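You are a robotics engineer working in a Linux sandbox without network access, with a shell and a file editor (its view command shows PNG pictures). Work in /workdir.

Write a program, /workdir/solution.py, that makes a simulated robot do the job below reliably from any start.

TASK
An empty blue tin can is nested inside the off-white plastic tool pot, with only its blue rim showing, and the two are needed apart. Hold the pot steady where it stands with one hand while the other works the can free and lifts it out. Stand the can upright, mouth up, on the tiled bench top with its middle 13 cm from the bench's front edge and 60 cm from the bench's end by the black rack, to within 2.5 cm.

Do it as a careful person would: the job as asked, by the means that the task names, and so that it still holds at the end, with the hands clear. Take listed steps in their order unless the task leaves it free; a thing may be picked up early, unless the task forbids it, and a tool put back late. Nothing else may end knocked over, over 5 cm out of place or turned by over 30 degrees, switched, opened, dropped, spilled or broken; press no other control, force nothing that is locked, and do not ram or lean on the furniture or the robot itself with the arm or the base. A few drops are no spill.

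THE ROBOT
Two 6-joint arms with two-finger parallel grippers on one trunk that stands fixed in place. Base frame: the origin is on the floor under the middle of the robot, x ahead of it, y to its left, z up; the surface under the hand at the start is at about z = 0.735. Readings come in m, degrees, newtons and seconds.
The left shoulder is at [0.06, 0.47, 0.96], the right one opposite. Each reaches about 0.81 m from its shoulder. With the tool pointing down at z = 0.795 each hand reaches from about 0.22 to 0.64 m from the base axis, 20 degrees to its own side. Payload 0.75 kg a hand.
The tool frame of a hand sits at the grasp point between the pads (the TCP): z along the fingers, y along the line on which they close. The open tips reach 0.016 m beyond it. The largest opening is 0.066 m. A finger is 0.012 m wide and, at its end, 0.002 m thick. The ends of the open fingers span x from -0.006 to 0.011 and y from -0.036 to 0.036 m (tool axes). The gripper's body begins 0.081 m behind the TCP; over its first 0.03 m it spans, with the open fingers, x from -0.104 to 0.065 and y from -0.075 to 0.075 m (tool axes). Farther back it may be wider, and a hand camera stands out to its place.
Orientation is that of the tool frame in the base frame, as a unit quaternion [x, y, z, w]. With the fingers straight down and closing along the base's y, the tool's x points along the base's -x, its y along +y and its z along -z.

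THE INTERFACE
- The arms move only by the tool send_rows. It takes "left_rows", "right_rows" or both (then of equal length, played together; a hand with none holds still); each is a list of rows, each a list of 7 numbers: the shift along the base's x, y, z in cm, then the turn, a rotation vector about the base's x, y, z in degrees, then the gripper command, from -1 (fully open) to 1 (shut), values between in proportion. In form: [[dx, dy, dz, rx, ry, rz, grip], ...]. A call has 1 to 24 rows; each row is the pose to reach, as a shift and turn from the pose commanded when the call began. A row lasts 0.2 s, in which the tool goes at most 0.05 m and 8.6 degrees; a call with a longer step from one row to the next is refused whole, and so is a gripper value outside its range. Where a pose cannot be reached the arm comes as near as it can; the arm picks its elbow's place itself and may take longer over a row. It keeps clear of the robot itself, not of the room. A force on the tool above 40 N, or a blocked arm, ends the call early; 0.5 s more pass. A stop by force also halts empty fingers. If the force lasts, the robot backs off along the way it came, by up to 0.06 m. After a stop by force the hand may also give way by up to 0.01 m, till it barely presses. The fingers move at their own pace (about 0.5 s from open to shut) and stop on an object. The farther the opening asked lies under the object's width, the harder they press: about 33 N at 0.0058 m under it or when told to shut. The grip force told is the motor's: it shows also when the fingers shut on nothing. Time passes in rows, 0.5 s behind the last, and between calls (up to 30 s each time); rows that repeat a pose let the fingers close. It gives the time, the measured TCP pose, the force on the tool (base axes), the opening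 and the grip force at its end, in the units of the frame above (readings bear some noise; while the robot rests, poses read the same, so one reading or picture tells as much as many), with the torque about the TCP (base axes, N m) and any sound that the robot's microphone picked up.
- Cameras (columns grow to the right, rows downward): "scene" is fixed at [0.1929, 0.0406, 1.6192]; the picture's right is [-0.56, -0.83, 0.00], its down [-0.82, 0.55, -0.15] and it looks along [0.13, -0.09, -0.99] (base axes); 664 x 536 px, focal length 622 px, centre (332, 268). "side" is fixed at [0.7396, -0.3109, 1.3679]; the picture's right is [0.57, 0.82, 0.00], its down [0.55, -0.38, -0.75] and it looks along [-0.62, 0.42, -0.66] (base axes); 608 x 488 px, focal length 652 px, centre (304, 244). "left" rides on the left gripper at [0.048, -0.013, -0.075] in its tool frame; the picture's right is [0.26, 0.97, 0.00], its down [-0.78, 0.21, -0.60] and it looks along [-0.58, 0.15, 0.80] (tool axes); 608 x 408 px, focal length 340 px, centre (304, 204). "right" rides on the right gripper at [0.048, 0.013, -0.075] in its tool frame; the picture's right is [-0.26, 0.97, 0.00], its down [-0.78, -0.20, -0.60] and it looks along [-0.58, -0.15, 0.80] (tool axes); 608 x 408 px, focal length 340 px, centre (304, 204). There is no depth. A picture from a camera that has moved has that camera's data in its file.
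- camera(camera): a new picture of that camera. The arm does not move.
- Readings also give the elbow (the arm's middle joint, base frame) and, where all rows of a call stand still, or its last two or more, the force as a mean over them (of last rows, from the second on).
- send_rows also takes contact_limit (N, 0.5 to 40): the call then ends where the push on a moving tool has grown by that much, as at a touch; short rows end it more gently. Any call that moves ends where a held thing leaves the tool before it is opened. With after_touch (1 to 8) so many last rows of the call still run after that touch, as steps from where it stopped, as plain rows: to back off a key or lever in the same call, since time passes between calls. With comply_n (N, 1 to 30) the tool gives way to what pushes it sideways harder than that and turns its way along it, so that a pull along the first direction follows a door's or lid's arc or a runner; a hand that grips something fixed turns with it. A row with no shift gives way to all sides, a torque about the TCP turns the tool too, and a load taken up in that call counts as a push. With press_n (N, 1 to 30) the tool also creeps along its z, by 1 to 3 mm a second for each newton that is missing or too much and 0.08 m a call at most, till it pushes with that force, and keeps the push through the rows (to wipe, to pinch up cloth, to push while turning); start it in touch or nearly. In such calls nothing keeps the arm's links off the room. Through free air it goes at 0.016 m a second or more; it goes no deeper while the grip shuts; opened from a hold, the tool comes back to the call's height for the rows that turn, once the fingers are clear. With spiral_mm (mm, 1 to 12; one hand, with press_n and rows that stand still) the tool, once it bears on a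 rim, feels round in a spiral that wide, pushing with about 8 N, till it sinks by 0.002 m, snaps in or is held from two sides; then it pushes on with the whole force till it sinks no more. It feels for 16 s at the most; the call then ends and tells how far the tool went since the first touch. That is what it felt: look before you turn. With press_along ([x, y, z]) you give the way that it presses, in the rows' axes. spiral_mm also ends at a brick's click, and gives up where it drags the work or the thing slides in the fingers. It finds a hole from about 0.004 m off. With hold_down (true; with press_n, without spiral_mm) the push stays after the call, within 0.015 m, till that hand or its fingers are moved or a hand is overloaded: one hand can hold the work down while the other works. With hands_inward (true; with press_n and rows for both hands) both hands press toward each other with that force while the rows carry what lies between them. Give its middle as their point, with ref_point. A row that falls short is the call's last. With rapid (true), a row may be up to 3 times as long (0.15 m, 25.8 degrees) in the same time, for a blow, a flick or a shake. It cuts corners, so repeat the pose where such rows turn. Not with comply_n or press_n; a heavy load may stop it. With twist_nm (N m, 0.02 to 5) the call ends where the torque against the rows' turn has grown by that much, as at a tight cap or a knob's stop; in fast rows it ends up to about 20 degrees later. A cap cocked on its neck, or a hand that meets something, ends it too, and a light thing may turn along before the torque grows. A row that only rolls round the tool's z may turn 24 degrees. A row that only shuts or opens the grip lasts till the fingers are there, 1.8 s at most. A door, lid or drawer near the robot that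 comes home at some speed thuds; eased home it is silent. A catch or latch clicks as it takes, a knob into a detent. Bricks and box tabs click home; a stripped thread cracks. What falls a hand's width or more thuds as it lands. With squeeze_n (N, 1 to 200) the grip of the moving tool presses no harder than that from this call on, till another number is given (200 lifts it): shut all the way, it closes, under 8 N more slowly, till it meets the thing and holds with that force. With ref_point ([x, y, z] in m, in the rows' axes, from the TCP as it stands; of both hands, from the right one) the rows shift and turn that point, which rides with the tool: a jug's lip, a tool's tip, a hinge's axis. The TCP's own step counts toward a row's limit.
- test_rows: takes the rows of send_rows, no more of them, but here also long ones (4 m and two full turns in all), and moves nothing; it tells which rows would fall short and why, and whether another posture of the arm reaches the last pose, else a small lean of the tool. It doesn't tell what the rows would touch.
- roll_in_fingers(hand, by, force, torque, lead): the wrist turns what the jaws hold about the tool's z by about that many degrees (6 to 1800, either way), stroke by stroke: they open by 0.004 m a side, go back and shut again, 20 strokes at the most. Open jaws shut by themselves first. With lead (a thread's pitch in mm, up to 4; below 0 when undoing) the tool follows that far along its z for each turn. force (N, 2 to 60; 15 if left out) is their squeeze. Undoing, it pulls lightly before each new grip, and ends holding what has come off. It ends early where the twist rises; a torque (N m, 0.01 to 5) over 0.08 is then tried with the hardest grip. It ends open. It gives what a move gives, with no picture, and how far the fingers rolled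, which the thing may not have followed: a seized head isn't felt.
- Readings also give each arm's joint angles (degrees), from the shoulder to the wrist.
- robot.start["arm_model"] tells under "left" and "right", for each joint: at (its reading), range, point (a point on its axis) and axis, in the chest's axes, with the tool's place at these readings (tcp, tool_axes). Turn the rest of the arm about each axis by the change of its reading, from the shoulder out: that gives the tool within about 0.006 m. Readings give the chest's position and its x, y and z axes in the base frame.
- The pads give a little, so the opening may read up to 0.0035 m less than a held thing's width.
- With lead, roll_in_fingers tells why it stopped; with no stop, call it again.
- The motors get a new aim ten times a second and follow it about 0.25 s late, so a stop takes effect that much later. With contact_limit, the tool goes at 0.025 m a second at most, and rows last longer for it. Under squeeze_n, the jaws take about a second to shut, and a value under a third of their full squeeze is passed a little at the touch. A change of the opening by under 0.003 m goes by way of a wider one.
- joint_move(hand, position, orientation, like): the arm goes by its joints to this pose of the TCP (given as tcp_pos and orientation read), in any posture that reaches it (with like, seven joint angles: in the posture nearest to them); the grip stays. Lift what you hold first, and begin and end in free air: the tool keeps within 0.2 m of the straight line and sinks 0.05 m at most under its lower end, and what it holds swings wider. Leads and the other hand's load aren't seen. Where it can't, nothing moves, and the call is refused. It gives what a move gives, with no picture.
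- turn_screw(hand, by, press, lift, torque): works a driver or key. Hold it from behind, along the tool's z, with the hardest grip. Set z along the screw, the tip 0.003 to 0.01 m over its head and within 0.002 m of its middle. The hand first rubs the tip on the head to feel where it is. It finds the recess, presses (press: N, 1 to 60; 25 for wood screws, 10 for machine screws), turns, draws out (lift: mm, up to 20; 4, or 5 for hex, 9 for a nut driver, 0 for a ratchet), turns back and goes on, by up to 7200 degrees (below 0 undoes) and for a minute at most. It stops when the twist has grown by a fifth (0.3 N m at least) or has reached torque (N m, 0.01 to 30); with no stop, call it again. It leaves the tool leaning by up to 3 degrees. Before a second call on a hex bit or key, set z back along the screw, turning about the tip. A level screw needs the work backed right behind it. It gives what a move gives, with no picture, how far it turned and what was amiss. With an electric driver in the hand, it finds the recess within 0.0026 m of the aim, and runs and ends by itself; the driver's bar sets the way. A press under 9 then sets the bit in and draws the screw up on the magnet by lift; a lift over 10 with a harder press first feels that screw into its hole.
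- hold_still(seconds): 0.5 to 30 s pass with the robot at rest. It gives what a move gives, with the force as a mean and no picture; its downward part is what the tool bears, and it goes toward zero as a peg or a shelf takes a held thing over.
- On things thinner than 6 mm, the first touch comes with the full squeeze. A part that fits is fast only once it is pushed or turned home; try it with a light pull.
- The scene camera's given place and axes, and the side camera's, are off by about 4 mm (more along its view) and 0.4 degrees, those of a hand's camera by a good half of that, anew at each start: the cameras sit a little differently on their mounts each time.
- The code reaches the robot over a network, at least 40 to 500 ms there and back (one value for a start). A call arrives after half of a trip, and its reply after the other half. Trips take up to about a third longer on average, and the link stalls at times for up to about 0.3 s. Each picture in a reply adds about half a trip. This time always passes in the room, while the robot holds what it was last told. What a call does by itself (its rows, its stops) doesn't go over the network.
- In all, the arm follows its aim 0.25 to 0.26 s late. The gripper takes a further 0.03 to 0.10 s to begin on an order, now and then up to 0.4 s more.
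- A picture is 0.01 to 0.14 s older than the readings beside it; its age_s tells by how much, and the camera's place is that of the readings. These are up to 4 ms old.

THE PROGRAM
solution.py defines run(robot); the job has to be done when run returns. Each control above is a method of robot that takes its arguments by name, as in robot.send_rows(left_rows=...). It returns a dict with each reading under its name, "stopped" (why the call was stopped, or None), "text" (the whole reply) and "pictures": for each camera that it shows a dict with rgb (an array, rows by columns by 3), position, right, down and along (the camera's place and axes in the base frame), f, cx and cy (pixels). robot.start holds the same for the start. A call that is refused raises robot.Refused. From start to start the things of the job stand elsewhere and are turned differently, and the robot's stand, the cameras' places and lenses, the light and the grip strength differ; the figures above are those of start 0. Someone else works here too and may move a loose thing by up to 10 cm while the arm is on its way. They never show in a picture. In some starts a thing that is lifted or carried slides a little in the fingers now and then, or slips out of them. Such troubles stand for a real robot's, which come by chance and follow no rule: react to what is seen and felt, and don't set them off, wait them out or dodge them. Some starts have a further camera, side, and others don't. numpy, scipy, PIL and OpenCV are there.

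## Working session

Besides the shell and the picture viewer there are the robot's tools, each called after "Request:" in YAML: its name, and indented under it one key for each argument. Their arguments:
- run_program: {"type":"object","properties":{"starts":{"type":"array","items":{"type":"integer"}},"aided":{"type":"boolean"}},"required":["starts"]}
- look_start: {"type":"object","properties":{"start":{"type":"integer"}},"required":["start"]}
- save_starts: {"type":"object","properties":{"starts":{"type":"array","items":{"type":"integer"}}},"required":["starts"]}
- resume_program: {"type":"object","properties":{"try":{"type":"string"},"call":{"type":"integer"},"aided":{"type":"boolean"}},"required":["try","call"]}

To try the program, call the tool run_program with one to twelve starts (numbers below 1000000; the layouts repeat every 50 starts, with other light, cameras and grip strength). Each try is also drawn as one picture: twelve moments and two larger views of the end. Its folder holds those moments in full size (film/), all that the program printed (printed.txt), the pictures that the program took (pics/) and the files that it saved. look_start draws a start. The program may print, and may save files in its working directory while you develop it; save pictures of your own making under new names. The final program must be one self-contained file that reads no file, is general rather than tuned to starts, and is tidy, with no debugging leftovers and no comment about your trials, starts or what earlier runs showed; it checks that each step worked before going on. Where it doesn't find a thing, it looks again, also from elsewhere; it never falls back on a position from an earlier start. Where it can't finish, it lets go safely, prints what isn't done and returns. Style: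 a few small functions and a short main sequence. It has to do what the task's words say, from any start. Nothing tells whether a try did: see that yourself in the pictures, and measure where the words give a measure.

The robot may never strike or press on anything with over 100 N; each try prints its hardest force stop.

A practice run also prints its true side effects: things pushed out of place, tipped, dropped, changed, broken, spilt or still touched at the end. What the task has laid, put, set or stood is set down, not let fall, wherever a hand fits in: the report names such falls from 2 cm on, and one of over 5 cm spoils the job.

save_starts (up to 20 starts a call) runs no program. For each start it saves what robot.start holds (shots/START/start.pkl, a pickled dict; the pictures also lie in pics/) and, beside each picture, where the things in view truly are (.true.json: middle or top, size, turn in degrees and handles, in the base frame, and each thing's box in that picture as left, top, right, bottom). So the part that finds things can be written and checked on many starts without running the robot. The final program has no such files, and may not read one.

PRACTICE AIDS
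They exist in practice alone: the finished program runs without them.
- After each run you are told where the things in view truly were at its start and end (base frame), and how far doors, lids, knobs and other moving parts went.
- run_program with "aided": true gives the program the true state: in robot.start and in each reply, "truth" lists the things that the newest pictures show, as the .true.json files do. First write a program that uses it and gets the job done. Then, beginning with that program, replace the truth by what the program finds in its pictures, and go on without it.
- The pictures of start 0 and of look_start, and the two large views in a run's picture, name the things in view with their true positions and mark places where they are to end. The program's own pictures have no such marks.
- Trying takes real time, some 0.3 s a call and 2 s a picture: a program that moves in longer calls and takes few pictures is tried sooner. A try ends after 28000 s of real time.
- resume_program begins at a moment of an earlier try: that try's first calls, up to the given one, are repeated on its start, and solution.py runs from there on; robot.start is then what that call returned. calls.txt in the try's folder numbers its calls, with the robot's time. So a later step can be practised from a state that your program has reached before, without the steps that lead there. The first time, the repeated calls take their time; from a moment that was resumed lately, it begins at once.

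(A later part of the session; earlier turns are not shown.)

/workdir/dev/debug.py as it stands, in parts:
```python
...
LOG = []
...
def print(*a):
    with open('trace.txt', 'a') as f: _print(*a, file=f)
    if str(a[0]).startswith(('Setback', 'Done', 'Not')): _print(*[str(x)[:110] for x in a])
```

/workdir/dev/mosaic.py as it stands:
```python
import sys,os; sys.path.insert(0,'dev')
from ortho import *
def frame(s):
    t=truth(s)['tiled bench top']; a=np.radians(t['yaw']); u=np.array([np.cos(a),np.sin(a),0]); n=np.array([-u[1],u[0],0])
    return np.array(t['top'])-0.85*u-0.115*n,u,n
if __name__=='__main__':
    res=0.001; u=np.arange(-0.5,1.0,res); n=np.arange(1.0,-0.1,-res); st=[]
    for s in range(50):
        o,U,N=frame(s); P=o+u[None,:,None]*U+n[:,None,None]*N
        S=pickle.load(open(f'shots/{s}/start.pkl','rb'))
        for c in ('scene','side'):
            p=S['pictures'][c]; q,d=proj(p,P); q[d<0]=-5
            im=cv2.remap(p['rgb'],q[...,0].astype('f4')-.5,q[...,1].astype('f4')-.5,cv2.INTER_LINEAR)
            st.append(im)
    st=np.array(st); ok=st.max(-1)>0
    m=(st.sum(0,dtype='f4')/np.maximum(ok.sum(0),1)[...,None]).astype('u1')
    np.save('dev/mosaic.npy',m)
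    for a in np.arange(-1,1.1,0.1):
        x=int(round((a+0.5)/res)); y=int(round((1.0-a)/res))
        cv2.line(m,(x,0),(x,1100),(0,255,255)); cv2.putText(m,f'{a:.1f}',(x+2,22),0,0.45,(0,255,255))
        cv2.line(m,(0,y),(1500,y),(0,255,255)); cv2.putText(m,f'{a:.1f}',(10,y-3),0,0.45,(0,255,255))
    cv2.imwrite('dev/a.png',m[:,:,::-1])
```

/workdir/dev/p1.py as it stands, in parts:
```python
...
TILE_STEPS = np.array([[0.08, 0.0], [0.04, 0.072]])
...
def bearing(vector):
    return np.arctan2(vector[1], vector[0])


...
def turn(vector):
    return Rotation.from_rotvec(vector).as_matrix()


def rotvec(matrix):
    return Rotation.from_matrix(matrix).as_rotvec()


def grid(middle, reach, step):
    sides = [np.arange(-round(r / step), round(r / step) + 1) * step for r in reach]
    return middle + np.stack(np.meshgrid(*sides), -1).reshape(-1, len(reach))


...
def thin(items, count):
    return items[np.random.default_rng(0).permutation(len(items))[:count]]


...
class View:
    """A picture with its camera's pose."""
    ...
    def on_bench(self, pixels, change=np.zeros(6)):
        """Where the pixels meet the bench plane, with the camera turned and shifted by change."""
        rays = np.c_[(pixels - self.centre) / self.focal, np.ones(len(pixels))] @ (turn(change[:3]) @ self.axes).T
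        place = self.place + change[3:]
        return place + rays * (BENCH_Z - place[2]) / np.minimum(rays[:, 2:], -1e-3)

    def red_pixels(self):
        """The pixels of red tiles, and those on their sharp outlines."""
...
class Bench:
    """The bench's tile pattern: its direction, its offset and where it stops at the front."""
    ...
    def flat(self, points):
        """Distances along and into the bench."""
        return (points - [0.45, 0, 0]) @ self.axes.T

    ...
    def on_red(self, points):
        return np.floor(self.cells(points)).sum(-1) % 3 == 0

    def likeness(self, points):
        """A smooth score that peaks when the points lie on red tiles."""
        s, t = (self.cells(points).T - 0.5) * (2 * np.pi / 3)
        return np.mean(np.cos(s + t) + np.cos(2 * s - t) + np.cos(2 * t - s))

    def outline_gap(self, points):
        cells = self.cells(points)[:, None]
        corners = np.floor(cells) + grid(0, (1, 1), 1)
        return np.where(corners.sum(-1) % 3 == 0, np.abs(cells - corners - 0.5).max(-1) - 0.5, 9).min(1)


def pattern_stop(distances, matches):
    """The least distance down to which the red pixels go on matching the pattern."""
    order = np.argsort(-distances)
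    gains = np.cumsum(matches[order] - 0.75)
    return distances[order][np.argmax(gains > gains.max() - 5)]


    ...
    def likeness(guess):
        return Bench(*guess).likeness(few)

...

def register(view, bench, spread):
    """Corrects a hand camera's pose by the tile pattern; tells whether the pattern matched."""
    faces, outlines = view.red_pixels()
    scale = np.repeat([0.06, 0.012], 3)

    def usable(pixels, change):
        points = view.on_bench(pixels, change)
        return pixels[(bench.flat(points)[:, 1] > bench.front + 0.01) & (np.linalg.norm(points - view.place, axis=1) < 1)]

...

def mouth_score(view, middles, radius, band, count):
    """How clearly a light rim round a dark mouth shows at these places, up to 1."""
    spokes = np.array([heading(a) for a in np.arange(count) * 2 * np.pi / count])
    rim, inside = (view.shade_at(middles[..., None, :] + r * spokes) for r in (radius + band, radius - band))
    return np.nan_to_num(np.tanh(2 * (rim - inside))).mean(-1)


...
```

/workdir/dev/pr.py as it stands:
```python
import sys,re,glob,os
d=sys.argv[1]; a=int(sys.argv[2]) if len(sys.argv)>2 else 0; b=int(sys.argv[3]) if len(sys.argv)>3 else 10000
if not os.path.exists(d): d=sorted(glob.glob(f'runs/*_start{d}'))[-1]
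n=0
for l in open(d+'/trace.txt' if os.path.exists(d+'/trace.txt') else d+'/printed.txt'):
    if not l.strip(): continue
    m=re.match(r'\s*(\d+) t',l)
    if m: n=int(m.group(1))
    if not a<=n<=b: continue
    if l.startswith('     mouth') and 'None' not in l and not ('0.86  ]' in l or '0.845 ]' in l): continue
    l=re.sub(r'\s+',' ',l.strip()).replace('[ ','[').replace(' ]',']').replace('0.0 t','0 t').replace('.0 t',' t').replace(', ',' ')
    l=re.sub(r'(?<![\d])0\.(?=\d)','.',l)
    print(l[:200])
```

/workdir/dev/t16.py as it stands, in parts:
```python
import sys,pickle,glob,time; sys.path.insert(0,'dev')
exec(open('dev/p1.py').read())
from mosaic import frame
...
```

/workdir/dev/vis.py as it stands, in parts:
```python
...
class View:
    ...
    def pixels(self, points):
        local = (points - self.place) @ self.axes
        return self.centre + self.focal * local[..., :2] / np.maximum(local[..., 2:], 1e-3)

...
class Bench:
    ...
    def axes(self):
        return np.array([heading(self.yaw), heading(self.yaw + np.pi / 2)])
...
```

```bash
cd /workdir; cp dev/p1.py dev/p1_old.py; python3 - <<'E'
s=open('dev/p1.py').read()
a=s.index('def register('); b=s.index('def mouth_score')
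new='''def register(view, bench, doubt):
    """Corrects a hand camera's pose, uncertain by doubt (turn and shift), by the tiles; tells whether they matched."""
    faces, outlines = view.red_pixels()
    scale = np.repeat(doubt, 3)

    def usable(pixels, change):
        points = view.on_bench(pixels, change * scale)
        return pixels[(bench.flat(points)[:, 1] > bench.front + 0.01) & (np.linalg.norm(points - view.place, axis=1) < 1)]

    def coarse(change):
        return 0.015 * change @ change - bench.likeness(view.on_bench(few, change * scale))

    def fine(change):
        return 0.005 * change @ change + np.log1p((bench.outline_gap(view.on_bench(edges, change * scale)) / 0.04) ** 2).mean()

    few = thin(usable(faces, np.zeros(6)), 800)
    if len(few) < 800:
        return False
    guesses = sorted(grid(0, (2.4, 2.4, 2.4, 0, 0, 0), 0.6), key=coarse)[:20]
    change = min((optimize.minimize(coarse, guess) for guess in guesses), key=lambda found: found.fun).x
    for _ in range(2):
        change[3:] = min(change[3:] + grid(0, (2, 2), 1) @ TILE_STEPS @ bench.axes / doubt[1], key=np.linalg.norm)
        edges = thin(usable(outlines, change), 2000)
        change = optimize.minimize(fine, change, tol=1e-3).x
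    matches = bench.on_red(view.on_bench(usable(faces, change), change * scale))
    view.quality = matches.mean(), len(matches), change  #DBG
    if len(matches) < 800 or matches.mean() < 0.8 or np.abs(change).max() > 4:
        return False
    view.place, view.axes = view.place + (change * scale)[3:], turn((change * scale)[:3]) @ view.axes
    return True


def fit_end(view, bench):
    """How far along the bench the tiles in view stop toward the rack; infinite if too few show."""
    points = view.on_bench(view.red_pixels()[0])
    points = points[(bench.flat(points)[:, 1] > bench.front) & (np.linalg.norm(points - view.place, axis=1) < 1)]
    along, matches = bench.flat(points)[:, 0], bench.on_red(points)
    for near in np.arange(along.min(), along.max(), 0.01):
        strip = matches[np.abs(along - near) < 0.02]
        if len(strip) > 120 and strip.mean() > 0.85:
            return pattern_stop(along[along < near + 0.03], matches[along < near + 0.03])
    return np.inf


'''
open('dev/p1.py','w').write(s[:a]+new+s[b:])
E
cat > dev/t15.py <<'E'
import sys,pickle,glob,time; sys.path.insert(0,'dev')
exec(open('dev/p1.py').read())
old={}; exec(open('dev/p1_old.py').read(),old)
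from mosaic import frame
from multiprocessing import Pool
np.set_printoptions(precision=1,suppress=True,linewidth=200)
def one(d):
    s=int(d.split('start')[1]); LOG=pickle.load(open(d+'/log.pkl','rb')); o,U,N=frame(s%50)
    B=Bench(bearing(U),0,0); B.offset=B.flat(o+0.1187*U+0.1462*N); B.front=B.flat(o)[1]-0.015
    st={h:(np.zeros(3),np.eye(3)) for h in ('left','right')}; lines=[]
    for i,(name,arg,rep) in enumerate(LOG):
        if name!='camera':
            last=rep
            if name=='joint_move': st[arg['hand']]=np.zeros(3),np.eye(3)
            continue
        h=arg['camera']
        if h not in st: continue
        out=[]
        for chain in (0,1):
            v=View(rep['pictures'][h]); v.quality=(0,0); v.last=None
            tcp=np.array(last[h+'_tcp_pos']); axes=v.axes; off=v.place-tcp
            sh,tw=st[h] if chain or tcp[2]<1.1 else (np.zeros(3),np.eye(3))
            v.place,v.axes=tcp+sh+tw@off,tw@axes
            t=time.time()
            if tcp[2]<1.1 and not chain: ok=old['register'](v,B,0.04 if sh.any() else 0.14)
            else: ok=register(v,B,(0.025,0.006) if sh.any() else (0.06,0.012))
            e=fit_end(v,B) if ok and tcp[2]>1.1 else np.nan
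            if ok:
                tw=v.axes@axes.T; sh=v.place-tw@off-tcp
                if chain: st[h]=sh,tw
            out.append(f"{ok} {v.quality[0]:.2f} {v.quality[1]} {np.degrees(rotvec(tw))} {sh*1000} end {(e-B.flat(o)[0]+0.4)*1000:.0f}")
        lines.append(f"{d[5:]} {i} {h[0]} "+' | '.join(out)+f" {time.time()-t:.1f}s")
    return lines
if __name__=='__main__':
    for l in Pool().map(one,sys.argv[1:]): print('\n'.join(l))
E
nproc; OMP_NUM_THREADS=1 python3 dev/t15.py runs/017_start{32,14,33,46} runs/016_start{32,1,3,35}
```

```text
2
017_start32 4 l True 0.95 13454 [ 0.4  0.2 -2.2] [13.2 13.2 -1.7] end 192 | True 0.95 13454 [ 0.4  0.2 -2.2] [13.2 13.2 -1.7] end 192 1.6s
017_start32 6 l True 0.96 10121 [ 1.  -0.5 -2.8] [-0.1 -1.2  2.6] end 4 | True 0.96 10265 [ 0.9  0.1 -2.4] [ 6.8  4.3 -1. ] end 4 0.8s
017_start32 8 l True 0.89 9146 [ 0.6 -1.2 -2.8] [-1.4  7.1  7.1] end 3 | True 0.89 9159 [ 0.6 -0.2 -2.4] [4.7 6.6 1.2] end -2 1.5s
017_start32 10 l True 0.98 15404 [ 1.4 -1.8 -2.1] [-2.4 -0.9  1.2] end 196 | True 0.98 15404 [ 1.4 -1.8 -2.1] [-2.4 -0.9  1.2] end 196 1.0s
017_start32 12 l True 0.98 9669 [ 1.  -0.7 -2.7] [ 1.3 -1.5  0. ] end -5 | True 0.98 9632 [ 0.9 -0.9 -2.7] [-0.4 -1.1  0.4] end -5 1.0s
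017_start32 14 l True 0.93 6654 [ 0.9 -0.9 -2.7] [-0.9 -1.6  2.6] end -5 | True 0.93 6654 [ 1.2 -0.9 -2.8] [ 3.4  0.1 -0.3] end 1 0.7s
017_start32 16 l True 0.93 10629 [ 1.8  0.3 -2.3] [2.7 3.  3.9] end 0 | True 0.93 10629 [ 1.8  0.3 -2.3] [2.7 3.  3.9] end 0 1.0s
017_start32 18 l True 0.93 7839 [ 1.6  0.6 -2.3] [1.6 5.6 2.7] end 1 | True 0.93 7839 [ 1.6  0.6 -2.3] [1.6 5.6 2.7] end 1 0.8s
017_start14 4 l True 0.91 12488 [ 2.6 -1.2  1.6] [ 7.4 13.  -5.5] end 243 | True 0.91 12488 [ 2.6 -1.2  1.6] [ 7.4 13.  -5.5] end 243 1.1s
017_start14 6 l True 0.98 9829 [ 3.8 -2.2  0.9] [1.7 5.8 0.4] end 7 | True 0.98 9829 [ 3.7 -1.6  1.3] [ 4.6  8.1 -2.8] end 7 0.9s
017_start14 8 l True 0.94 6169 [ 4.  -3.4  0.4] [-6.1  9.5  5. ] end 5 | True 0.94 6138 [ 4.2 -1.7  0.4] [ 1.5  2.8 -1.3] end 5 1.1s
017_start14 10 l True 0.96 14458 [ 2.5 -2.9  2.1] [-3.2  1.1 -5.5] end 402 | True 0.96 14458 [ 2.5 -2.9  2.1] [-3.2  1.1 -5.5] end 402 1.0s
017_start14 12 l True 0.92 9004 [ 2.8 -2.2  1.8] [ 1.9 -0.  -4.7] end 6 | True 0.92 9014 [ 2.8 -2.4  1.8] [ 0.1  0.2 -4.5] end 7 0.9s
017_start14 14 l True 0.92 6308 [ 3.2 -2.5  1.4] [ 6.3  7.5 -3.1] end -18 | True 0.91 6354 [ 3.1 -2.4  1.5] [ 1.9  2.7 -2.7] end 5 0.7s
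017_start14 16 l True 0.98 9386 [ 3.9 -1.4  1.7] [6.7 2.4 2.7] end 42 | True 0.98 9386 [ 3.9 -1.4  1.7] [6.7 2.4 2.7] end 42 0.8s
017_start14 18 l True 0.94 7893 [ 2.9 -2.5  1.9] [-4.7  2.  -1. ] end 10 | True 0.94 7893 [ 2.9 -2.5  1.9] [-4.7  2.  -1. ] end 10 0.9s
017_start33 4 l True 0.97 14960 [-3.7  2.6  0.4] [-3.5  1.6  9. ] end 335 | True 0.97 14960 [-3.7  2.6  0.4] [-3.5  1.6  9. ] end 335 1.0s
017_start33 6 l True 0.97 10725 [-3.6  3.9  0.1] [ 5.9 -3.2 -1.1] end 2 | True 0.98 10892 [-3.9  2.5  0.2] [1.  4.7 7.6] end 4 0.9s
017_start33 8 l True 0.97 8810 [-4.5  3.1  1.2] [ 6.1 -1.5  3.8] end 3 | True 0.97 8810 [-4.6  2.7  1.2] [ 3.9 -0.1  5.7] end 4 0.8s
017_start33 10 l True 0.99 16292 [-2.6  3.7 -0.1] [-9.4  1.2  6.3] end 271 | True 0.99 16292 [-2.6  3.7 -0.1] [-9.4  1.2  6.3] end 271 1.1s
017_start33 12 l True 0.98 10489 [-2.9  3.1 -0.3] [-2.7  7.7 10.4] end 6 | True 0.98 10328 [-3.   3.5 -0.2] [-4.   3.1  9.4] end 6 0.8s
017_start33 14 l True 0.96 8499 [-3.5  3.5  0.2] [-1.9 -2.5  8.2] end 2 | True 0.97 8616 [-3.5  3.2  0.1] [-0.1  3.3  7.9] end 3 0.8s
017_start33 16 l True 0.98 10982 [-4.8  2.4  0.7] [5.  0.7 4.9] end 282 | True 0.98 10982 [-4.8  2.4  0.7] [5.  0.7 4.9] end 282 0.9s
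017_start33 18 l True 0.97 9834 [-4.2  2.6  1. ] [ 1.6 -1.3  2.8] end 44 | True 0.97 9834 [-4.2  2.6  1. ] [ 1.6 -1.3  2.8] end 44 0.9s
017_start46 3 l True 0.89 10357 [ 2.1 -0.  -2.6] [-0.   5.5  4.4] end nan | True 0.89 10388 [ 2.3  0.2 -2.5] [2.1 4.7 3.8] end nan 0.8s
017_start46 6 l True 0.90 14256 [ 2.5 -2.5 -1.2] [ 3.  -4.1 -0.7] end 323 | True 0.90 14256 [ 2.4 -2.3 -1.3] [ 4.5 -3.2 -0.7] end 323 1.0s
017_start46 8 l True 0.90 12944 [ 3.3 -2.  -0.9] [ 5.8 -8.  -4.3] end 7 | True 0.90 12939 [ 3.  -2.5 -1.2] [ 2.6 -6.2 -2.3] end 7 0.8s
017_start46 10 l True 0.94 17921 [ 1.5 -4.  -0.4] [-2.7 -3.9 -0.7] end 483 | True 0.94 17921 [ 1.5 -4.  -0.4] [-2.7 -3.9 -0.7] end 483 1.0s
017_start46 12 l True 0.93 15325 [ 0.6 -2.2 -1. ] [ 6.   7.7 -3.1] end 323 | True 0.94 15198 [ 1.4 -3.2 -0.8] [-3.8  0.6 -2.8] end 324 1.1s
017_start46 14 l True 0.94 16621 [ 1.5 -3.  -0.8] [-3.6  3.5 -3.5] end 92 | True 0.94 16589 [ 1.5 -3.  -0.9] [-3.7  2.8 -3.6] end 92 0.9s
017_start46 16 l True 0.82 8649 [ 3.2 -2.  -0.9] [ 0.6 -4.2  3.8] end 225 | True 0.82 8649 [ 3.2 -2.  -0.9] [ 0.6 -4.2  3.8] end 225 1.0s
017_start46 18 l True 0.92 17055 [ 3.3 -1.9 -1. ] [  3.3 -10.7   7.1] end 252 | True 0.92 17055 [ 3.3 -1.9 -1. ] [  3.3 -10.7   7.1] end 252 1.0s
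016_start32 4 l True 0.84 8865 [ 1.2 -0.2 -2.9] [ 2.1 -1.6  2.3] end 1 | True 0.84 8865 [ 1.2 -0.2 -2.9] [ 2.1 -1.6  2.3] end 1 0.8s
016_start32 6 l True 0.98 2454 [-0.8  0.6 -3. ] [10.8 13.3 13.5] end 261 | True 0.98 2454 [-0.8  0.6 -3. ] [10.8 13.3 13.5] end 261 0.6s
016_start32 8 l True 0.93 5296 [ 1.7  0.6 -3.1] [ 9.8 -9.8  2. ] end 1 | True 0.93 5296 [ 1.7  0.6 -3.1] [ 9.8 -9.8  2. ] end 1 0.7s
016_start32 13 r True 0.99 29465 [ 2.4  2.1 -1.9] [ 7.3 -0.8  7.5] end nan | True 0.99 29449 [ 2.5  1.9 -2. ] [ 6.3 -1.4  7.7] end nan 0.9s
016_start32 15 r True 1.00 28402 [ 2.6  1.9 -2.6] [ 6.9 -1.3  7.4] end nan | True 1.00 28369 [ 2.5  1.9 -2.6] [ 6.8 -1.5  7.5] end nan 0.8s
016_start32 39 l True 0.98 31101 [ 2.7 -1.9 -0.6] [2.6 2.8 3.3] end nan | True 0.98 31082 [ 2.6 -2.  -0.5] [1.9 2.3 2.1] end nan 0.9s
016_start32 41 l True 0.99 26288 [ 2.6 -1.8 -0.7] [2.7 3.5 3.6] end nan | True 1.00 26270 [ 2.6 -1.8 -0.7] [2.5 3.3 3.4] end nan 0.9s
016_start32 43 l True 0.99 24207 [ 2.7 -1.8 -0.7] [2.8 2.8 4.1] end nan | True 1.00 24177 [ 2.6 -1.8 -0.7] [2.9 2.9 4.1] end nan 0.8s
016_start32 51 r True 0.99 18454 [ 2.   2.2 -2.2] [ 5.9 -1.   8.1] end nan | True 1.00 18507 [ 1.8  2.4 -2.1] [7.1 0.5 7.9] end nan 0.8s
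016_start32 53 r True 1.00 23977 [ 1.6  2.5 -2.6] [8.2 1.6 7.1] end nan | True 1.00 23933 [ 1.6  2.4 -2.6] [7.8 1.1 7.2] end nan 0.8s
016_start32 70 r True 1.00 25085 [-0.1  3.7 -2.1] [11.4  1.8  6.9] end nan | True 1.00 25085 [ 0.5  3.3 -2.4] [9.9 0.  6.8] end nan 0.7s
016_start32 86 r True 0.99 30021 [ 2.4  2.1 -2.4] [ 5.1 -3.1  8.2] end nan | True 0.99 30100 [ 2.4  2.  -2.4] [ 5.1 -2.8  8. ] end nan 0.8s
016_start32 88 r True 0.99 32025 [ 1.9  2.5 -2.4] [ 8.1 -0.6  7.7] end nan | True 1.00 32059 [ 2.   2.4 -2.4] [ 7.8 -1.   7.7] end nan 0.9s
016_start32 96 r True 1.00 27045 [ 2.6  2.2 -2.3] [ 8.4 -0.8  7.9] end nan | True 1.00 27051 [ 2.6  2.2 -2.3] [ 8.3 -0.8  7.9] end nan 0.8s
016_start1 4 l True 0.92 9398 [ 1.7  0.7 -0.6] [0.3 1.1 1.8] end 2 | True 0.92 9398 [ 1.7  0.7 -0.6] [0.3 1.1 1.8] end 2 1.4s
016_start1 6 l True 0.98 6189 [-0.2 -1.3 -0.8] [-7.4 20.5  0.4] end -7 | True 0.98 6189 [-0.2 -1.3 -0.8] [-7.4 20.5  0.4] end -7 0.8s
016_start1 8 l True 0.96 6520 [ 1.7  1.2 -0.4] [ 0.7 -0.2 -1.5] end 3 | True 0.96 6520 [ 1.7  1.2 -0.4] [ 0.7 -0.2 -1.5] end 3 0.7s
016_start1 13 l True 0.98 26263 [ 0.1 -2.3  0.9] [12.1 -0.7  6.3] end nan | True 0.98 26223 [ 0.1 -2.2  0.9] [11.7 -1.1  6.6] end nan 0.9s
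016_start1 15 l True 0.99 20039 [-0.5 -2.4  0.2] [11.1 -2.9  7.9] end nan | True 1.00 20006 [-0.5 -2.4  0.1] [10.8 -3.1  7.9] end nan 0.9s
016_start1 17 l True 0.99 21405 [-0.8 -1.7 -0.5] [12.  -3.2 10.7] end nan | True 0.99 21416 [-0.7 -1.8 -0.4] [11.7 -3.3 10.3] end nan 0.8s
016_start1 26 r True 0.99 21452 [-4.1 -3.   5.5] [-2.6  2.3 -8.3] end nan | True 0.99 21475 [-4.  -3.   5.6] [-2.4  1.9 -8.3] end nan 0.7s
016_start1 28 r True 0.99 23970 [-3.8 -2.9  6.2] [-3.2  2.9 -7.4] end nan | True 0.99 23977 [-3.8 -2.9  6.2] [-3.1  2.9 -7.4] end nan 0.8s
016_start1 46 l True 0.98 26210 [ 0.1 -2.2  0.8] [12.  -0.3  7. ] end nan | True 0.98 25965 [-0.2 -2.   0.4] [11.  -0.2  6.8] end nan 0.9s
016_start1 48 l True 0.99 21424 [-0.6 -2.1  0.1] [12.2 -2.7  9.1] end nan | True 0.99 21402 [-0.6 -2.   0. ] [12.2 -2.8  9.2] end nan 0.8s
016_start1 50 l True 0.99 21395 [-0.7 -1.6 -0.4] [12.3 -3.1 10.9] end nan | True 0.99 21400 [-0.7 -1.7 -0.4] [12.  -3.2 10.6] end nan 0.8s
016_start1 57 r True 0.99 21633 [-4.1 -3.   5.5] [-2.2  2.5 -8.6] end nan | True 0.99 21652 [-4.  -3.1  5.5] [-2.   2.1 -8.7] end nan 0.8s
016_start1 70 l True 0.98 27262 [ 0.1 -2.2  0.8] [12.7  0.   7.2] end nan | True 0.98 27233 [ 0.1 -2.1  0.8] [12.5 -0.2  7.5] end nan 0.8s
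016_start1 74 l True 0.99 21492 [-0.4 -2.7  0.3] [ 9.9 -4.1  6.2] end nan | True 0.99 21457 [-0.4 -2.6  0.3] [10.  -4.2  6.6] end nan 0.9s
016_start1 76 l True 0.99 21815 [-0.7 -1.9 -0.2] [12.4 -3.4  9.5] end nan | True 0.99 21799 [-0.7 -2.1 -0.1] [11.8 -3.8  9. ] end nan 0.7s
016_start1 84 r True 0.99 22999 [-4.  -3.1  5.6] [-1.4  2.5 -8.3] end nan | True 0.99 22974 [-3.9 -3.1  5.6] [-1.8  1.9 -8.4] end nan 0.9s
016_start1 87 r True 0.99 26146 [-3.9 -2.8  6.2] [-2.4  3.4 -8.1] end nan | True 0.99 26151 [-3.8 -2.8  6.2] [-2.5  3.2 -8.2] end nan 0.8s
016_start1 108 l True 0.98 27267 [ 0.1 -2.2  0.8] [12.3  0.2  7.2] end nan | True 0.98 27251 [ 0.  -2.2  0.8] [12.1 -0.1  7.3] end nan 0.9s
016_start1 110 l True 0.99 21810 [-0.4 -2.5  0.3] [10.5 -3.8  7.1] end nan | True 0.99 21778 [-0.4 -2.5  0.3] [10.3 -3.9  7.1] end nan 0.9s
016_start1 112 l True 0.99 21437 [-0.7 -1.8 -0.2] [12.5 -3.2 10. ] end nan | True 0.99 21422 [-0.7 -1.9 -0.1] [12.  -3.5  9.5] end nan 0.8s
016_start1 119 r True 0.99 23353 [-3.9 -3.1  5.6] [-1.3  2.6 -8.5] end nan | True 0.99 23334 [-3.8 -3.2  5.6] [-1.8  1.9 -8.7] end nan 0.9s
016_start1 122 r True 0.99 25218 [-4.  -2.9  5.9] [-2.5  4.1 -8.2] end nan | True 0.99 25192 [-3.9 -3.   5.9] [-2.9  3.8 -8.2] end nan 0.8s
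016_start1 143 l True 0.98 27468 [-0.2 -1.9  0.2] [12.7  2.2  6.4] end nan | True 0.98 27703 [ 0.1 -2.1  0.8] [12.3  0.3  6.9] end nan 0.9s
016_start1 145 l True 0.99 22851 [-0.2 -2.7  0.4] [10.1 -4.6  7. ] end nan | True 0.99 22821 [-0.3 -2.6  0.4] [10.2 -4.4  7.1] end nan 0.9s
016_start1 147 l True 0.99 21743 [-0.5 -2.6  0.1] [10.6 -4.3  7.4] end nan | True 0.99 21683 [-0.6 -2.5  0. ] [10.6 -4.4  7.4] end nan 0.7s
016_start1 155 r True 0.99 23018 [-4.  -3.1  5.7] [-1.6  2.  -8.5] end nan | True 0.99 22988 [-3.9 -3.1  5.7] [-1.7  1.7 -8.5] end nan 0.8s
016_start1 158 r True 0.99 26197 [-4.1 -2.7  6. ] [-2.2  4.1 -8.1] end nan | True 0.99 26178 [-4.1 -2.8  6. ] [-2.6  3.9 -7.9] end nan 0.8s
016_start3 4 l True 0.89 10553 [-0.3 -2.   2.7] [ 0.2 -6.1  3.9] end 1 | True 0.89 10553 [-0.3 -2.   2.7] [ 0.2 -6.1  3.9] end 1 0.8s
016_start3 9 l True 0.97 27100 [-2.7 -0.  -1.4] [-11.3  -9.9  10.6] end nan | True 0.97 27337 [-2.5 -0.2 -1. ] [-10.7 -10.6  11.1] end nan 0.9s
016_start3 11 l True 0.99 28941 [-2.7 -0.3 -1.3] [-9.6 -9.1 10.3] end nan | True 1.00 28919 [-2.7 -0.3 -1.3] [-9.9 -9.4 10. ] end nan 0.8s
016_start3 13 l True 1.00 27783 [-2.9  0.1 -1.7] [-9.8 -9.3  9.5] end nan | True 1.00 27784 [-2.8  0.1 -1.6] [-10.1  -9.9   9.6] end nan 0.9s
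016_start3 19 r True 0.99 24737 [-1.3 -3.1  2.1] [-0.2  3.3 -0.1] end nan | True 1.00 24784 [-1.3 -3.1  2.1] [ 0.3  3.5 -0.2] end nan 0.9s
016_start3 21 r True 1.00 26375 [-1.9 -2.7  2.6] [ 2.3  7.4 -0.4] end nan | True 1.00 26393 [-1.7 -3.   2.4] [ 1.2  6.9 -0.7] end nan 0.8s
016_start3 50 r True 0.99 29339 [-0.2 -3.4  2.7] [-1.3  8.4 -0.2] end nan | True 0.99 29336 [-0.3 -3.4  2.7] [-1.2  8.7 -0.1] end nan 0.9s
016_start35 4 l True 0.88 9804 [-0.9 -1.   0.1] [ 4.  -4.6  4.5] end 1 | True 0.88 9804 [-0.9 -1.   0.1] [ 4.  -4.6  4.5] end 1 0.9s
016_start35 9 r True 0.98 27925 [ 1.2 -0.4 -0.9] [ 3.8  1.4 -6. ] end nan | True 0.98 27907 [ 1.3 -0.4 -0.9] [ 3.2  0.9 -6.4] end nan 0.8s
016_start35 11 r True 0.99 26501 [ 1.2 -0.3 -0.9] [ 4.8  1.3 -5. ] end nan | True 0.99 26501 [ 1.2 -0.3 -0.9] [ 4.7  1.  -5. ] end nan 0.7s
016_start35 13 r True 0.99 27483 [ 1.3 -0.4 -0.9] [ 4.2  1.3 -5.4] end nan | True 0.99 27483 [ 1.3 -0.4 -0.9] [ 4.   0.8 -5.5] end nan 0.7s
016_start35 22 l True 0.99 28254 [-2.  -0.4  0.8] [ 0.8  1.6 11.3] end nan | True 1.00 28252 [-1.9 -0.4  0.8] [ 0.9  1.2 11.2] end nan 1.0s
016_start35 24 l True 1.00 25402 [-2.6 -1.1  1. ] [-3.5  1.7 12.5] end nan | True 1.00 25585 [-2.1 -0.5  0.9] [-0.5  0.6 11.4] end nan 0.8s
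016_start35 43 r True 0.97 27955 [ 1.2 -0.3 -1. ] [ 4.3  0.9 -5.8] end nan | True 0.98 27942 [ 1.2 -0.4 -1. ] [ 3.8  0.4 -5.9] end nan 0.9s
016_start35 46 r True 0.99 26689 [ 1.2 -0.4 -0.9] [ 4.4  1.3 -5.3] end nan | True 0.99 26689 [ 1.2 -0.4 -0.9] [ 4.2  1.1 -5.2] end nan 0.7s
016_start35 49 r True 0.99 27455 [ 1.3 -0.5 -0.8] [ 4.3  1.4 -5.3] end nan | True 0.99 27455 [ 1.3 -0.4 -0.9] [ 4.1  0.9 -5.4] end nan 0.7s
016_start35 58 l True 0.99 26598 [-2.  -0.5  0.8] [ 0.5  1.1 11. ] end nan | True 0.99 26599 [-1.8 -0.5  0.8] [ 0.4  0.2 10.7] end nan 0.8s
016_start35 61 l True 1.00 25323 [-2.6 -1.2  0.9] [-3.8  1.2 12.2] end nan | True 1.00 25504 [-2.1 -0.6  0.9] [-0.8  0.2 11.2] end nan 0.9s
016_start35 78 l True 0.99 21330 [-2.8 -1.7  1.2] [-4.3 -0.  12.9] end nan | True 1.00 21381 [-2.6 -1.4  1.2] [-3.3 -0.5 12.5] end nan 0.8s
016_start35 94 l True 0.99 20473 [-2.3 -0.2  1. ] [-0.5 -3.1 10.1] end nan | True 0.99 20622 [-2.3 -0.4  1. ] [ 0.6 -1.3 10.3] end nan 0.9s
016_start35 97 l True 0.99 26997 [-2.2 -0.4  1. ] [ 0.8 -3.2  9.9] end nan | True 0.99 26962 [-2.3 -0.4  1. ] [ 0.6 -3.2 10.1] end nan 0.8s
016_start35 104 l True 0.99 23160 [-2.1 -0.6  1.1] [ 1.5 -3.2  9.9] end nan | True 0.99 23093 [-2.2 -0.5  1.1] [ 1.4 -3.2 10.1] end nan 0.8s
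```

```bash
cd /workdir; python3 dev/pr.py runs/016_start35 20 108 | cut -c1-190 | grep -v "^mouth" | head -80
```

```text
20 t33 R move [.5049 -.0038 .8586] err [1.2 .1 4.6] [.3 -.3 0.] F [-2. .1 6.6] gap .0 | pot [.557 .02 .798] y-45 t0; can [.561 .016 .794] y-45 t0;
21 t34 R move [.5049 -.0038 .8546] err [1. .1 8.5] [-0. -.8 0.] F [-2.7 -6.1 8.1] gap .0 | pot [.557 .02 .798] y-45 t0; can [.561 .016 .794] y-45 t0;
22 t37 L jump [.5454 .0328 .9718] err [-.9 4. 9.8] q [38. 44.1 0. 42.8 14. 63.9 152.3] lean 32
23 t37 L look True q .99 28211 twist [-1.9 -.4 1.] shift [-6.9 3.2 11.2]
23 t37 L find can [.5553 .02 .8457] score .93 moved [1.4 1.1 .5]
24 t41 L move [.5606 .0073 .8863] err [.1 1.1 -.7] [-.7 -.7 .9] F [-19.5 17.1 1.4] gap .066 | pot [.557 .02 .798] y-45 t0; can [.561 .016 .794] y-45 t0;
25 t41 L look True q 1.00 25473 twist [-1.9 -.5 1.1] shift [-7.8 2.2 11.1]
25 t41 L find can [.5545 .0198 .8478] score .96 moved [-.8 -.2 2.1]
26 t43 L set_gap .005 at [.5611 .0059 .8859] F [6.4 -4.9 5.2] gap .0055 | pot [.557 .02 .798] y-45 t0; can [.561 .016 .794] y-45 t0;
27 t45 L move [.5599 .0071 .8644] err [1.6 -1.2 2.2] [-.8 -.6 .6] F [-7.8 7.1 3.2] gap .0055 | pot [.557 .02 .798] y-45 t0; can [.561 .016 .794] y-45 t0;
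28 t47 L move [.5599 .0071 .8444] err [-.3 2.5 -2.9] [.7 .4 .1] F [-9.9 7.5 4.1] gap .0055 | pot [.557 .02 .798] y-45 t0; can [.562 .015 .794] y-45 t0;
29 t54 L set_gap .066 at [.5611 .0093 .8521] F [10.8 -8.1 7.8] gap .0325 | pot [.559 .019 .798] y-46 t0; can [.563 .013 .794] y-48 t0;
30 t56 L move [.5604 .016 .8644] err [-3.5 .4 -9.6] [.7 .5 .1] F [28.1 -23.2 -5.2] gap .0348 | pot [.559 .019 .798] y-46 t0; can [.562 .016 .796] y-46 t3;
31 t58 L move [.5604 .016 .8644] err [-2.2 2.2 -4.2] [.5 1. -.1] F [-7.7 5. -10.1] gap .0352 | pot [.559 .019 .798] y-46 t0; can [.563 .018 .801] y-46 t4;
STOP stopped in row 3 (left hand): the force on the tool passed its limit at 40 N (the readings [38. 58.9 0. 39.6 16.3 54.3 148.3] .0352
33 t64 L move [.554 .0282 1.0017] err [-1.9 1.5 -3.4] [.6 .2 0.] F [9.4 -8. -3.8] gap .066 | pot [.56 .019 .798] y-46 t0; can [.555 .02 .794] y-45 t0;
Setback: the can slipped off the fingers
34 t65 L set_gap .01 at [.5525 .0296 1.0005] F [17. -12.8 -1.3] gap .0095 | pot [.56 .019 .798] y-46 t0; can [.555 .019 .794] y-45 t0;
35 t67 L set_gap .066 at [.5527 .0296 1.0014] F [6.1 -3.3 2.6] gap .066 | pot [.56 .019 .798] y-46 t0; can [.555 .019 .794] y-45 t0;
36 t69 L jump [.3401 .4702 1.0899] err [2. -1.7 2.8] q [0. -15. 0. 99.7 .4 94.3 90.2] lean 0
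37 t71 R move [.5058 -.0036 .8751] err [3.2 -.5 15.3] [.9 -1.2 -.6] F [5. 4.3 -9.5] gap .0 | pot [.56 .019 .798] y-46 t0; can [.555 .019 .794] y-45 t0;
38 t74 R move [.4584 -.0309 .9478] err [2.4 4.6 10.7] [.6 -.6 .4] F [11. 14.2 -7.8] gap .0 | pot [.56 .019 .798] y-46 t0; can [.555 .019 .794] y-45 t0;
39 t76 R set_gap .066 at [.4605 -.0265 .9581] F [-1.2 -1.5 -.5] gap .066 | pot [.56 .019 .798] y-46 t0; can [.555 .019 .794] y-45 t0;
40 t80 R jump [.3401 -.4698 1.0899] err [-1.1 .1 -2.5] q [.1 -14.8 0. 100.6 0. 94.5 89.4] lean 0
43 t85 R jump [.4831 -.0181 .9804] err [.3 -4.6 10.7] q [53.5 24.4 0. 92.5 -91.1 21.8 -77.8] lean 65
44 t85 R look True q .97 27938 twist [1.1 -.3 -.8] shift [-3.4 2.6 -5.8]
44 t85 R find pot [.5525 .022 .8604] score .98 moved [-1.6 -.6 .4]
45 t89 R move [.5075 -.0038 .9158] err [-2.2 -.5 -7.3] [-.1 1. .4] F [-12.1 -10.4 5.5] gap .066 | pot [.56 .019 .798] y-46 t0; can [.555 .019 .794] y-45 t0;
46 t90 R move [.5075 -.0038 .9158] err [.1 -.3 -3.5] [-.3 .1 -0.] F [-3.4 -7.1 -2.1] gap .066 | pot [.56 .019 .798] y-46 t0; can [.555 .019 .794] y-45 t0;
47 t90 R look True q .99 26689 twist [1.2 -.4 -.7] shift [-3.3 2.9 -5.3]
47 t90 R find pot [.5522 .0217 .8606] score .99 moved [-.2 -.4 .1]
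48 t93 R move [.5073 -.0042 .8929] err [-3.4 -3. -4.9] [-1. .5 .4] F [3.2 1.7 5.] gap .066 | pot [.56 .019 .798] y-46 t0; can [.555 .019 .794] y-45 t0;
49 t94 R move [.5073 -.0042 .8929] err [.3 -.3 -1.2] [.1 -.1 -0.] F [-8.7 -11.8 6.2] gap .066 | pot [.56 .019 .798] y-46 t0; can [.555 .019 .794] y-45 t0;
50 t94 R look True q .99 27455 twist [1.3 -.5 -.6] shift [-3.4 3. -5.3]
50 t94 R find pot [.5518 .0214 .8603] score .95 moved [-.4 -.2 -.3]
51 t97 R set_gap .0 at [.5084 -.0045 .8924] F [-9.8 -13.4 5.7] gap .0 | pot [.56 .019 .798] y-46 t0; can [.555 .019 .794] y-45 t0;
52 t99 R move [.5069 -.0044 .8786] err [0. -.1 -.9] [.1 .1 -.1] F [3.1 2.1 5.3] gap .0 | pot [.56 .019 .798] y-46 t0; can [.555 .019 .794] y-45 t0;
53 t100 R move [.5069 -.0044 .8706] err [0. -.8 -.4] [0. .2 -.2] F [.1 -.5 5.7] gap .0 | pot [.56 .019 .798] y-46 t0; can [.555 .019 .794] y-45 t0;
54 t102 R move [.5069 -.0044 .8666] err [.3 .2 .4] [.2 -0. -.1] F [-9.6 -11.8 5.3] gap .0 | pot [.56 .019 .798] y-46 t0; can [.555 .019 .794] y-45 t0;
55 t104 R move [.5069 -.0044 .8626] err [1. .2 1.1] [-0. -.1 -.2] F [-10.6 -12. 6.] gap .0 | pot [.56 .019 .798] y-46 t0; can [.555 .019 .794] y-45 t0;
56 t105 R move [.5069 -.0044 .8586] err [.9 .5 4.6] [.4 -.4 -0.] F [1.9 1.2 6.] gap .0 | pot [.56 .019 .798] y-46 t0; can [.555 .02 .794] y-45 t0;
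57 t107 R move [.5069 -.0044 .8546] err [.8 .7 8.7] [.4 -.7 -0.] F [-4. -6.5 11.] gap .0 | pot [.56 .019 .798] y-46 t0; can [.555 .02 .794] y-46 t0;
58 t110 L jump [.5425 .0355 .9718] err [-1.1 3.2 9.5] q [38.4 46.1 0. 38. 12.1 69.1 153.6] lean 29
59 t110 L look True q .99 26549 twist [-1.9 -.5 1.] shift [-7.2 2.8 11.]
59 t110 L find can [.5492 .0236 .8454] score .94 moved [1.6 1.8 .1]
60 t114 L move [.558 .0106 .8859] err [5. -2.1 12.2] [-3.2 -3.6 .6] F [2.7 -1.2 4.4] gap .066 | pot [.56 .02 .798] y-46 t0; can [.555 .02 .794] y-46 t0;
61 t116 L move [.558 .0106 .8859] err [-.5 .2 1.3] [-1.8 -2.4 .5] F [1.6 .8 5.8] gap .066 | pot [.56 .02 .798] y-46 t0; can [.555 .02 .794] y-46 t0;
62 t116 L look True q 1.00 25384 twist [-1.9 -.5 1.] shift [-8. 1.9 10.9]
62 t116 L find can [.5484 .0233 .8477] score .96 moved [-.8 -.2 2.3]
63 t119 L set_gap .005 at [.5555 .0101 .8822] F [-13.5 11.9 1.1] gap .0047 | pot [.56 .02 .798] y-46 t0; can [.555 .02 .794] y-46 t0;
64 t121 L move [.5572 .0104 .8642] err [.1 .6 .4] [-1.5 -1.1 .6] F [-14.8 10.9 5.] gap .0047 | pot [.56 .02 .798] y-46 t0; can [.555 .02 .794] y-46 t0;
65 t123 L move [.5572 .0104 .8442] err [.3 -.1 -1.3] [-1.2 -.7 .8] F [-.8 1.3 4.7] gap .0047 | pot [.56 .02 .798] y-46 t0; can [.557 .017 .794] y-46 t0;
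66 t129 L set_gap .066 at [.5596 .0098 .8515] F [-8.7 7.5 1.7] gap .0323 | pot [.56 .019 .798] y-47 t0; can [.562 .013 .794] y-48 t0;
STOP stopped in row 7 (left hand): the force on the tool passed its limit at 40 N (the readings [38.2 60.7 0. 37.1 15.7 54.7 148.3] .0325
68 t133 L move [.5625 .0166 .8639] err [-1.9 .8 -8.3] [.7 1.1 .2] F [29.6 -23.1 -5.7] gap .0328 | pot [.56 .019 .798] y-47 t0; can [.565 .018 .798] y-49 t3;
STOP stopped in row 4 (left hand): the force on the tool passed its limit at 40 N (the readings [38. 60.2 0. 37.9 16. 54.1 148.3] .0328
70 t136 L move [.5625 .0166 .8639] err [-1.5 .7 -5.6] [.6 1. .4] F [4.4 -4.1 -9.4] gap .033 | pot [.561 .019 .798] y-47 t0; can [.565 .018 .8] y-48 t4;
71 t141 L move [.5568 .0276 .9993] err [-2.6 3.8 -5.8] [.8 .7 -.1] F [.1 -1.8 -10.5] gap .0333 | pot [.562 .018 .798] y-48 t0; can [.561 .028 .936] y-49 t10;
72 t143 R move [.5077 -.0037 .8753] err [2.1 .6 4.5] [.3 -.8 .1] F [.2 2.5 -8.9] gap .0 | pot [.562 .018 .798] y-48 t0; can [.562 .028 .937] y-49 t10;
73 t146 R move [.4603 -.031 .9479] err [4.1 1.8 11.] [.7 -1. -.6] F [11.7 12. -6.] gap .0 | pot [.562 .018 .798] y-48 t0; can [.562 .028 .939] y-49 t10;
74 t148 R set_gap .066 at [.4642 -.0288 .9594] F [3.2 1.9 .8] gap .0658 | pot [.562 .018 .798] y-48 t0; can [.562 .028 .94] y-49 t10;
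75 t151 R jump [.3401 -.4698 1.0899] err [-.9 .2 -1.6] q [.2 -15. 0. 100.6 -.1 94.3 89.8] lean 0
76 t154 L move [.4666 .061 .9992] err [-.8 1. .9] [-1.4 .5 -2.4] F [18.6 -16.4 0.] gap .0338 | pot [.562 .018 .798] y-48 t0; can [.467 .062 .942] y-37 t2;
77 t158 L move [.4665 .0612 .8797] err [.4 -2.1 -4.4] [-.5 .6 -1.7] F [2.2 -1.5 3.6] gap .0338 | pot [.562 .018 .798] y-48 t0; can [.469 .059 .816] y-36 t1;
78 t161 L move [.393 .0973 .8717] err [0. -.8 -.1] [-1.6 1.1 -2.1] F [12.9 -12.9 -8.1] gap .034 | pot [.562 .018 .798] y-48 t0; can [.395 .095 .813] y-36 t2;
79 t161 L look True q .99 21111 twist [-2.8 -1.8 1.3] shift [-12.4 1.2 12.8]
80 t164 L move [.3929 .0974 .8658] err [.8 .1 .2] [-1.3 .7 -1.8] F [-10.6 9.8 -.5] gap .034 | pot [.562 .018 .798] y-48 t0; can [.399 .098 .805] y-36 t2;
81 t166 L move [.3929 .0974 .8618] err [1.3 .9 -.2] [-1.2 .3 -2.1] F [1.8 -.6 3.4] gap .034 | pot [.562 .018 .798] y-48 t0; can [.4 .098 .801] y-37 t1;
82 t167 L move [.3929 .0974 .8578] err [.5 1.9 .5] [-.8 .4 -2.4] F [-1.6 1.6 4.1] gap .0343 | pot [.562 .018 .798] y-48 t0; can [.4 .099 .797] y-37 t1;
83 t169 L move [.3929 .0974 .8538] err [.5 .5 -.3] [-1.2 .7 -1.6] F [-4.3 5.4 2.3] gap .0343 | pot [.562 .018 .798] y-48 t0; can [.399 .098 .792] y-36 t2;
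84 t171 L move [.3929 .0974 .8498] err [1.4 -.6 2.2] [-1.5 .3 -1.5] F [3. .3 5.1] gap .0343 | pot [.562 .018 .798] y-48 t0; can [.401 .096 .791] y-36 t2;
85 t173 L move [.3929 .0974 .8458] err [1.9 -1.6 5.8] [-1.7 0. -1.5] F [-3.7 4.2 9.4] gap .0345 | pot [.562 .018 .798] y-48 t0; can [.401 .096 .791] y-36 t1;
86 t175 L move [.3929 .0974 .8418] err [2.3 -2.2 9.7] [-1.9 -.2 -1.7] F [-2.6 3. 14.7] gap .0345 | pot [.562 .018 .798] y-48 t0; can [.401 .095 .791] y-36 t1;
87 t176 L set_gap .01 at [.3938 .0959 .8436] F [-3.6 2.6 4.2] gap .0105 | pot [.562 .018 .798] y-48 t0; can [.401 .094 .79] y-36 t0;
88 t178 L move [.3938 .0959 .8556] err [.9 -1.7 4.8] [-.2 -.4 -.1] F [-.1 .5 -9.5] gap .0105 | pot [.562 .018 .798] y-48 t0; can [.401 .094 .79] y-36 t0;
89 t181 L move [.3755 .1194 .9557] err [-.7 1.3 1.3] [-.7 -.1 -.9] F [1.1 -2. -9.1] gap .0105 | pot [.562 .018 .798] y-48 t0; can [.401 .094 .79] y-36 t0;
90 t183 L set_gap .066 at [.3757 .1211 .9573] F [-.7 1. -1.3] gap .0655 | pot [.562 .018 .798] y-48 t0; can [.401 .094 .79] y-36 t0;
91 t185 L jump [.3401 .4702 1.0899] err [-.3 -2. -1.4] q [.3 -14.9 0. 100.5 .2 94.3 90.4] lean 0
94 t189 L jump [.3863 .1178 .9711] err [-.9 4.3 9.3] q [44.5 14.5 0. 87.5 6.5 63.7 153.7] lean 15
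95 t189 L look True q .99 20319 twist [-2.3 -.3 1.2] shift [-8.6 -2. 10.]
```

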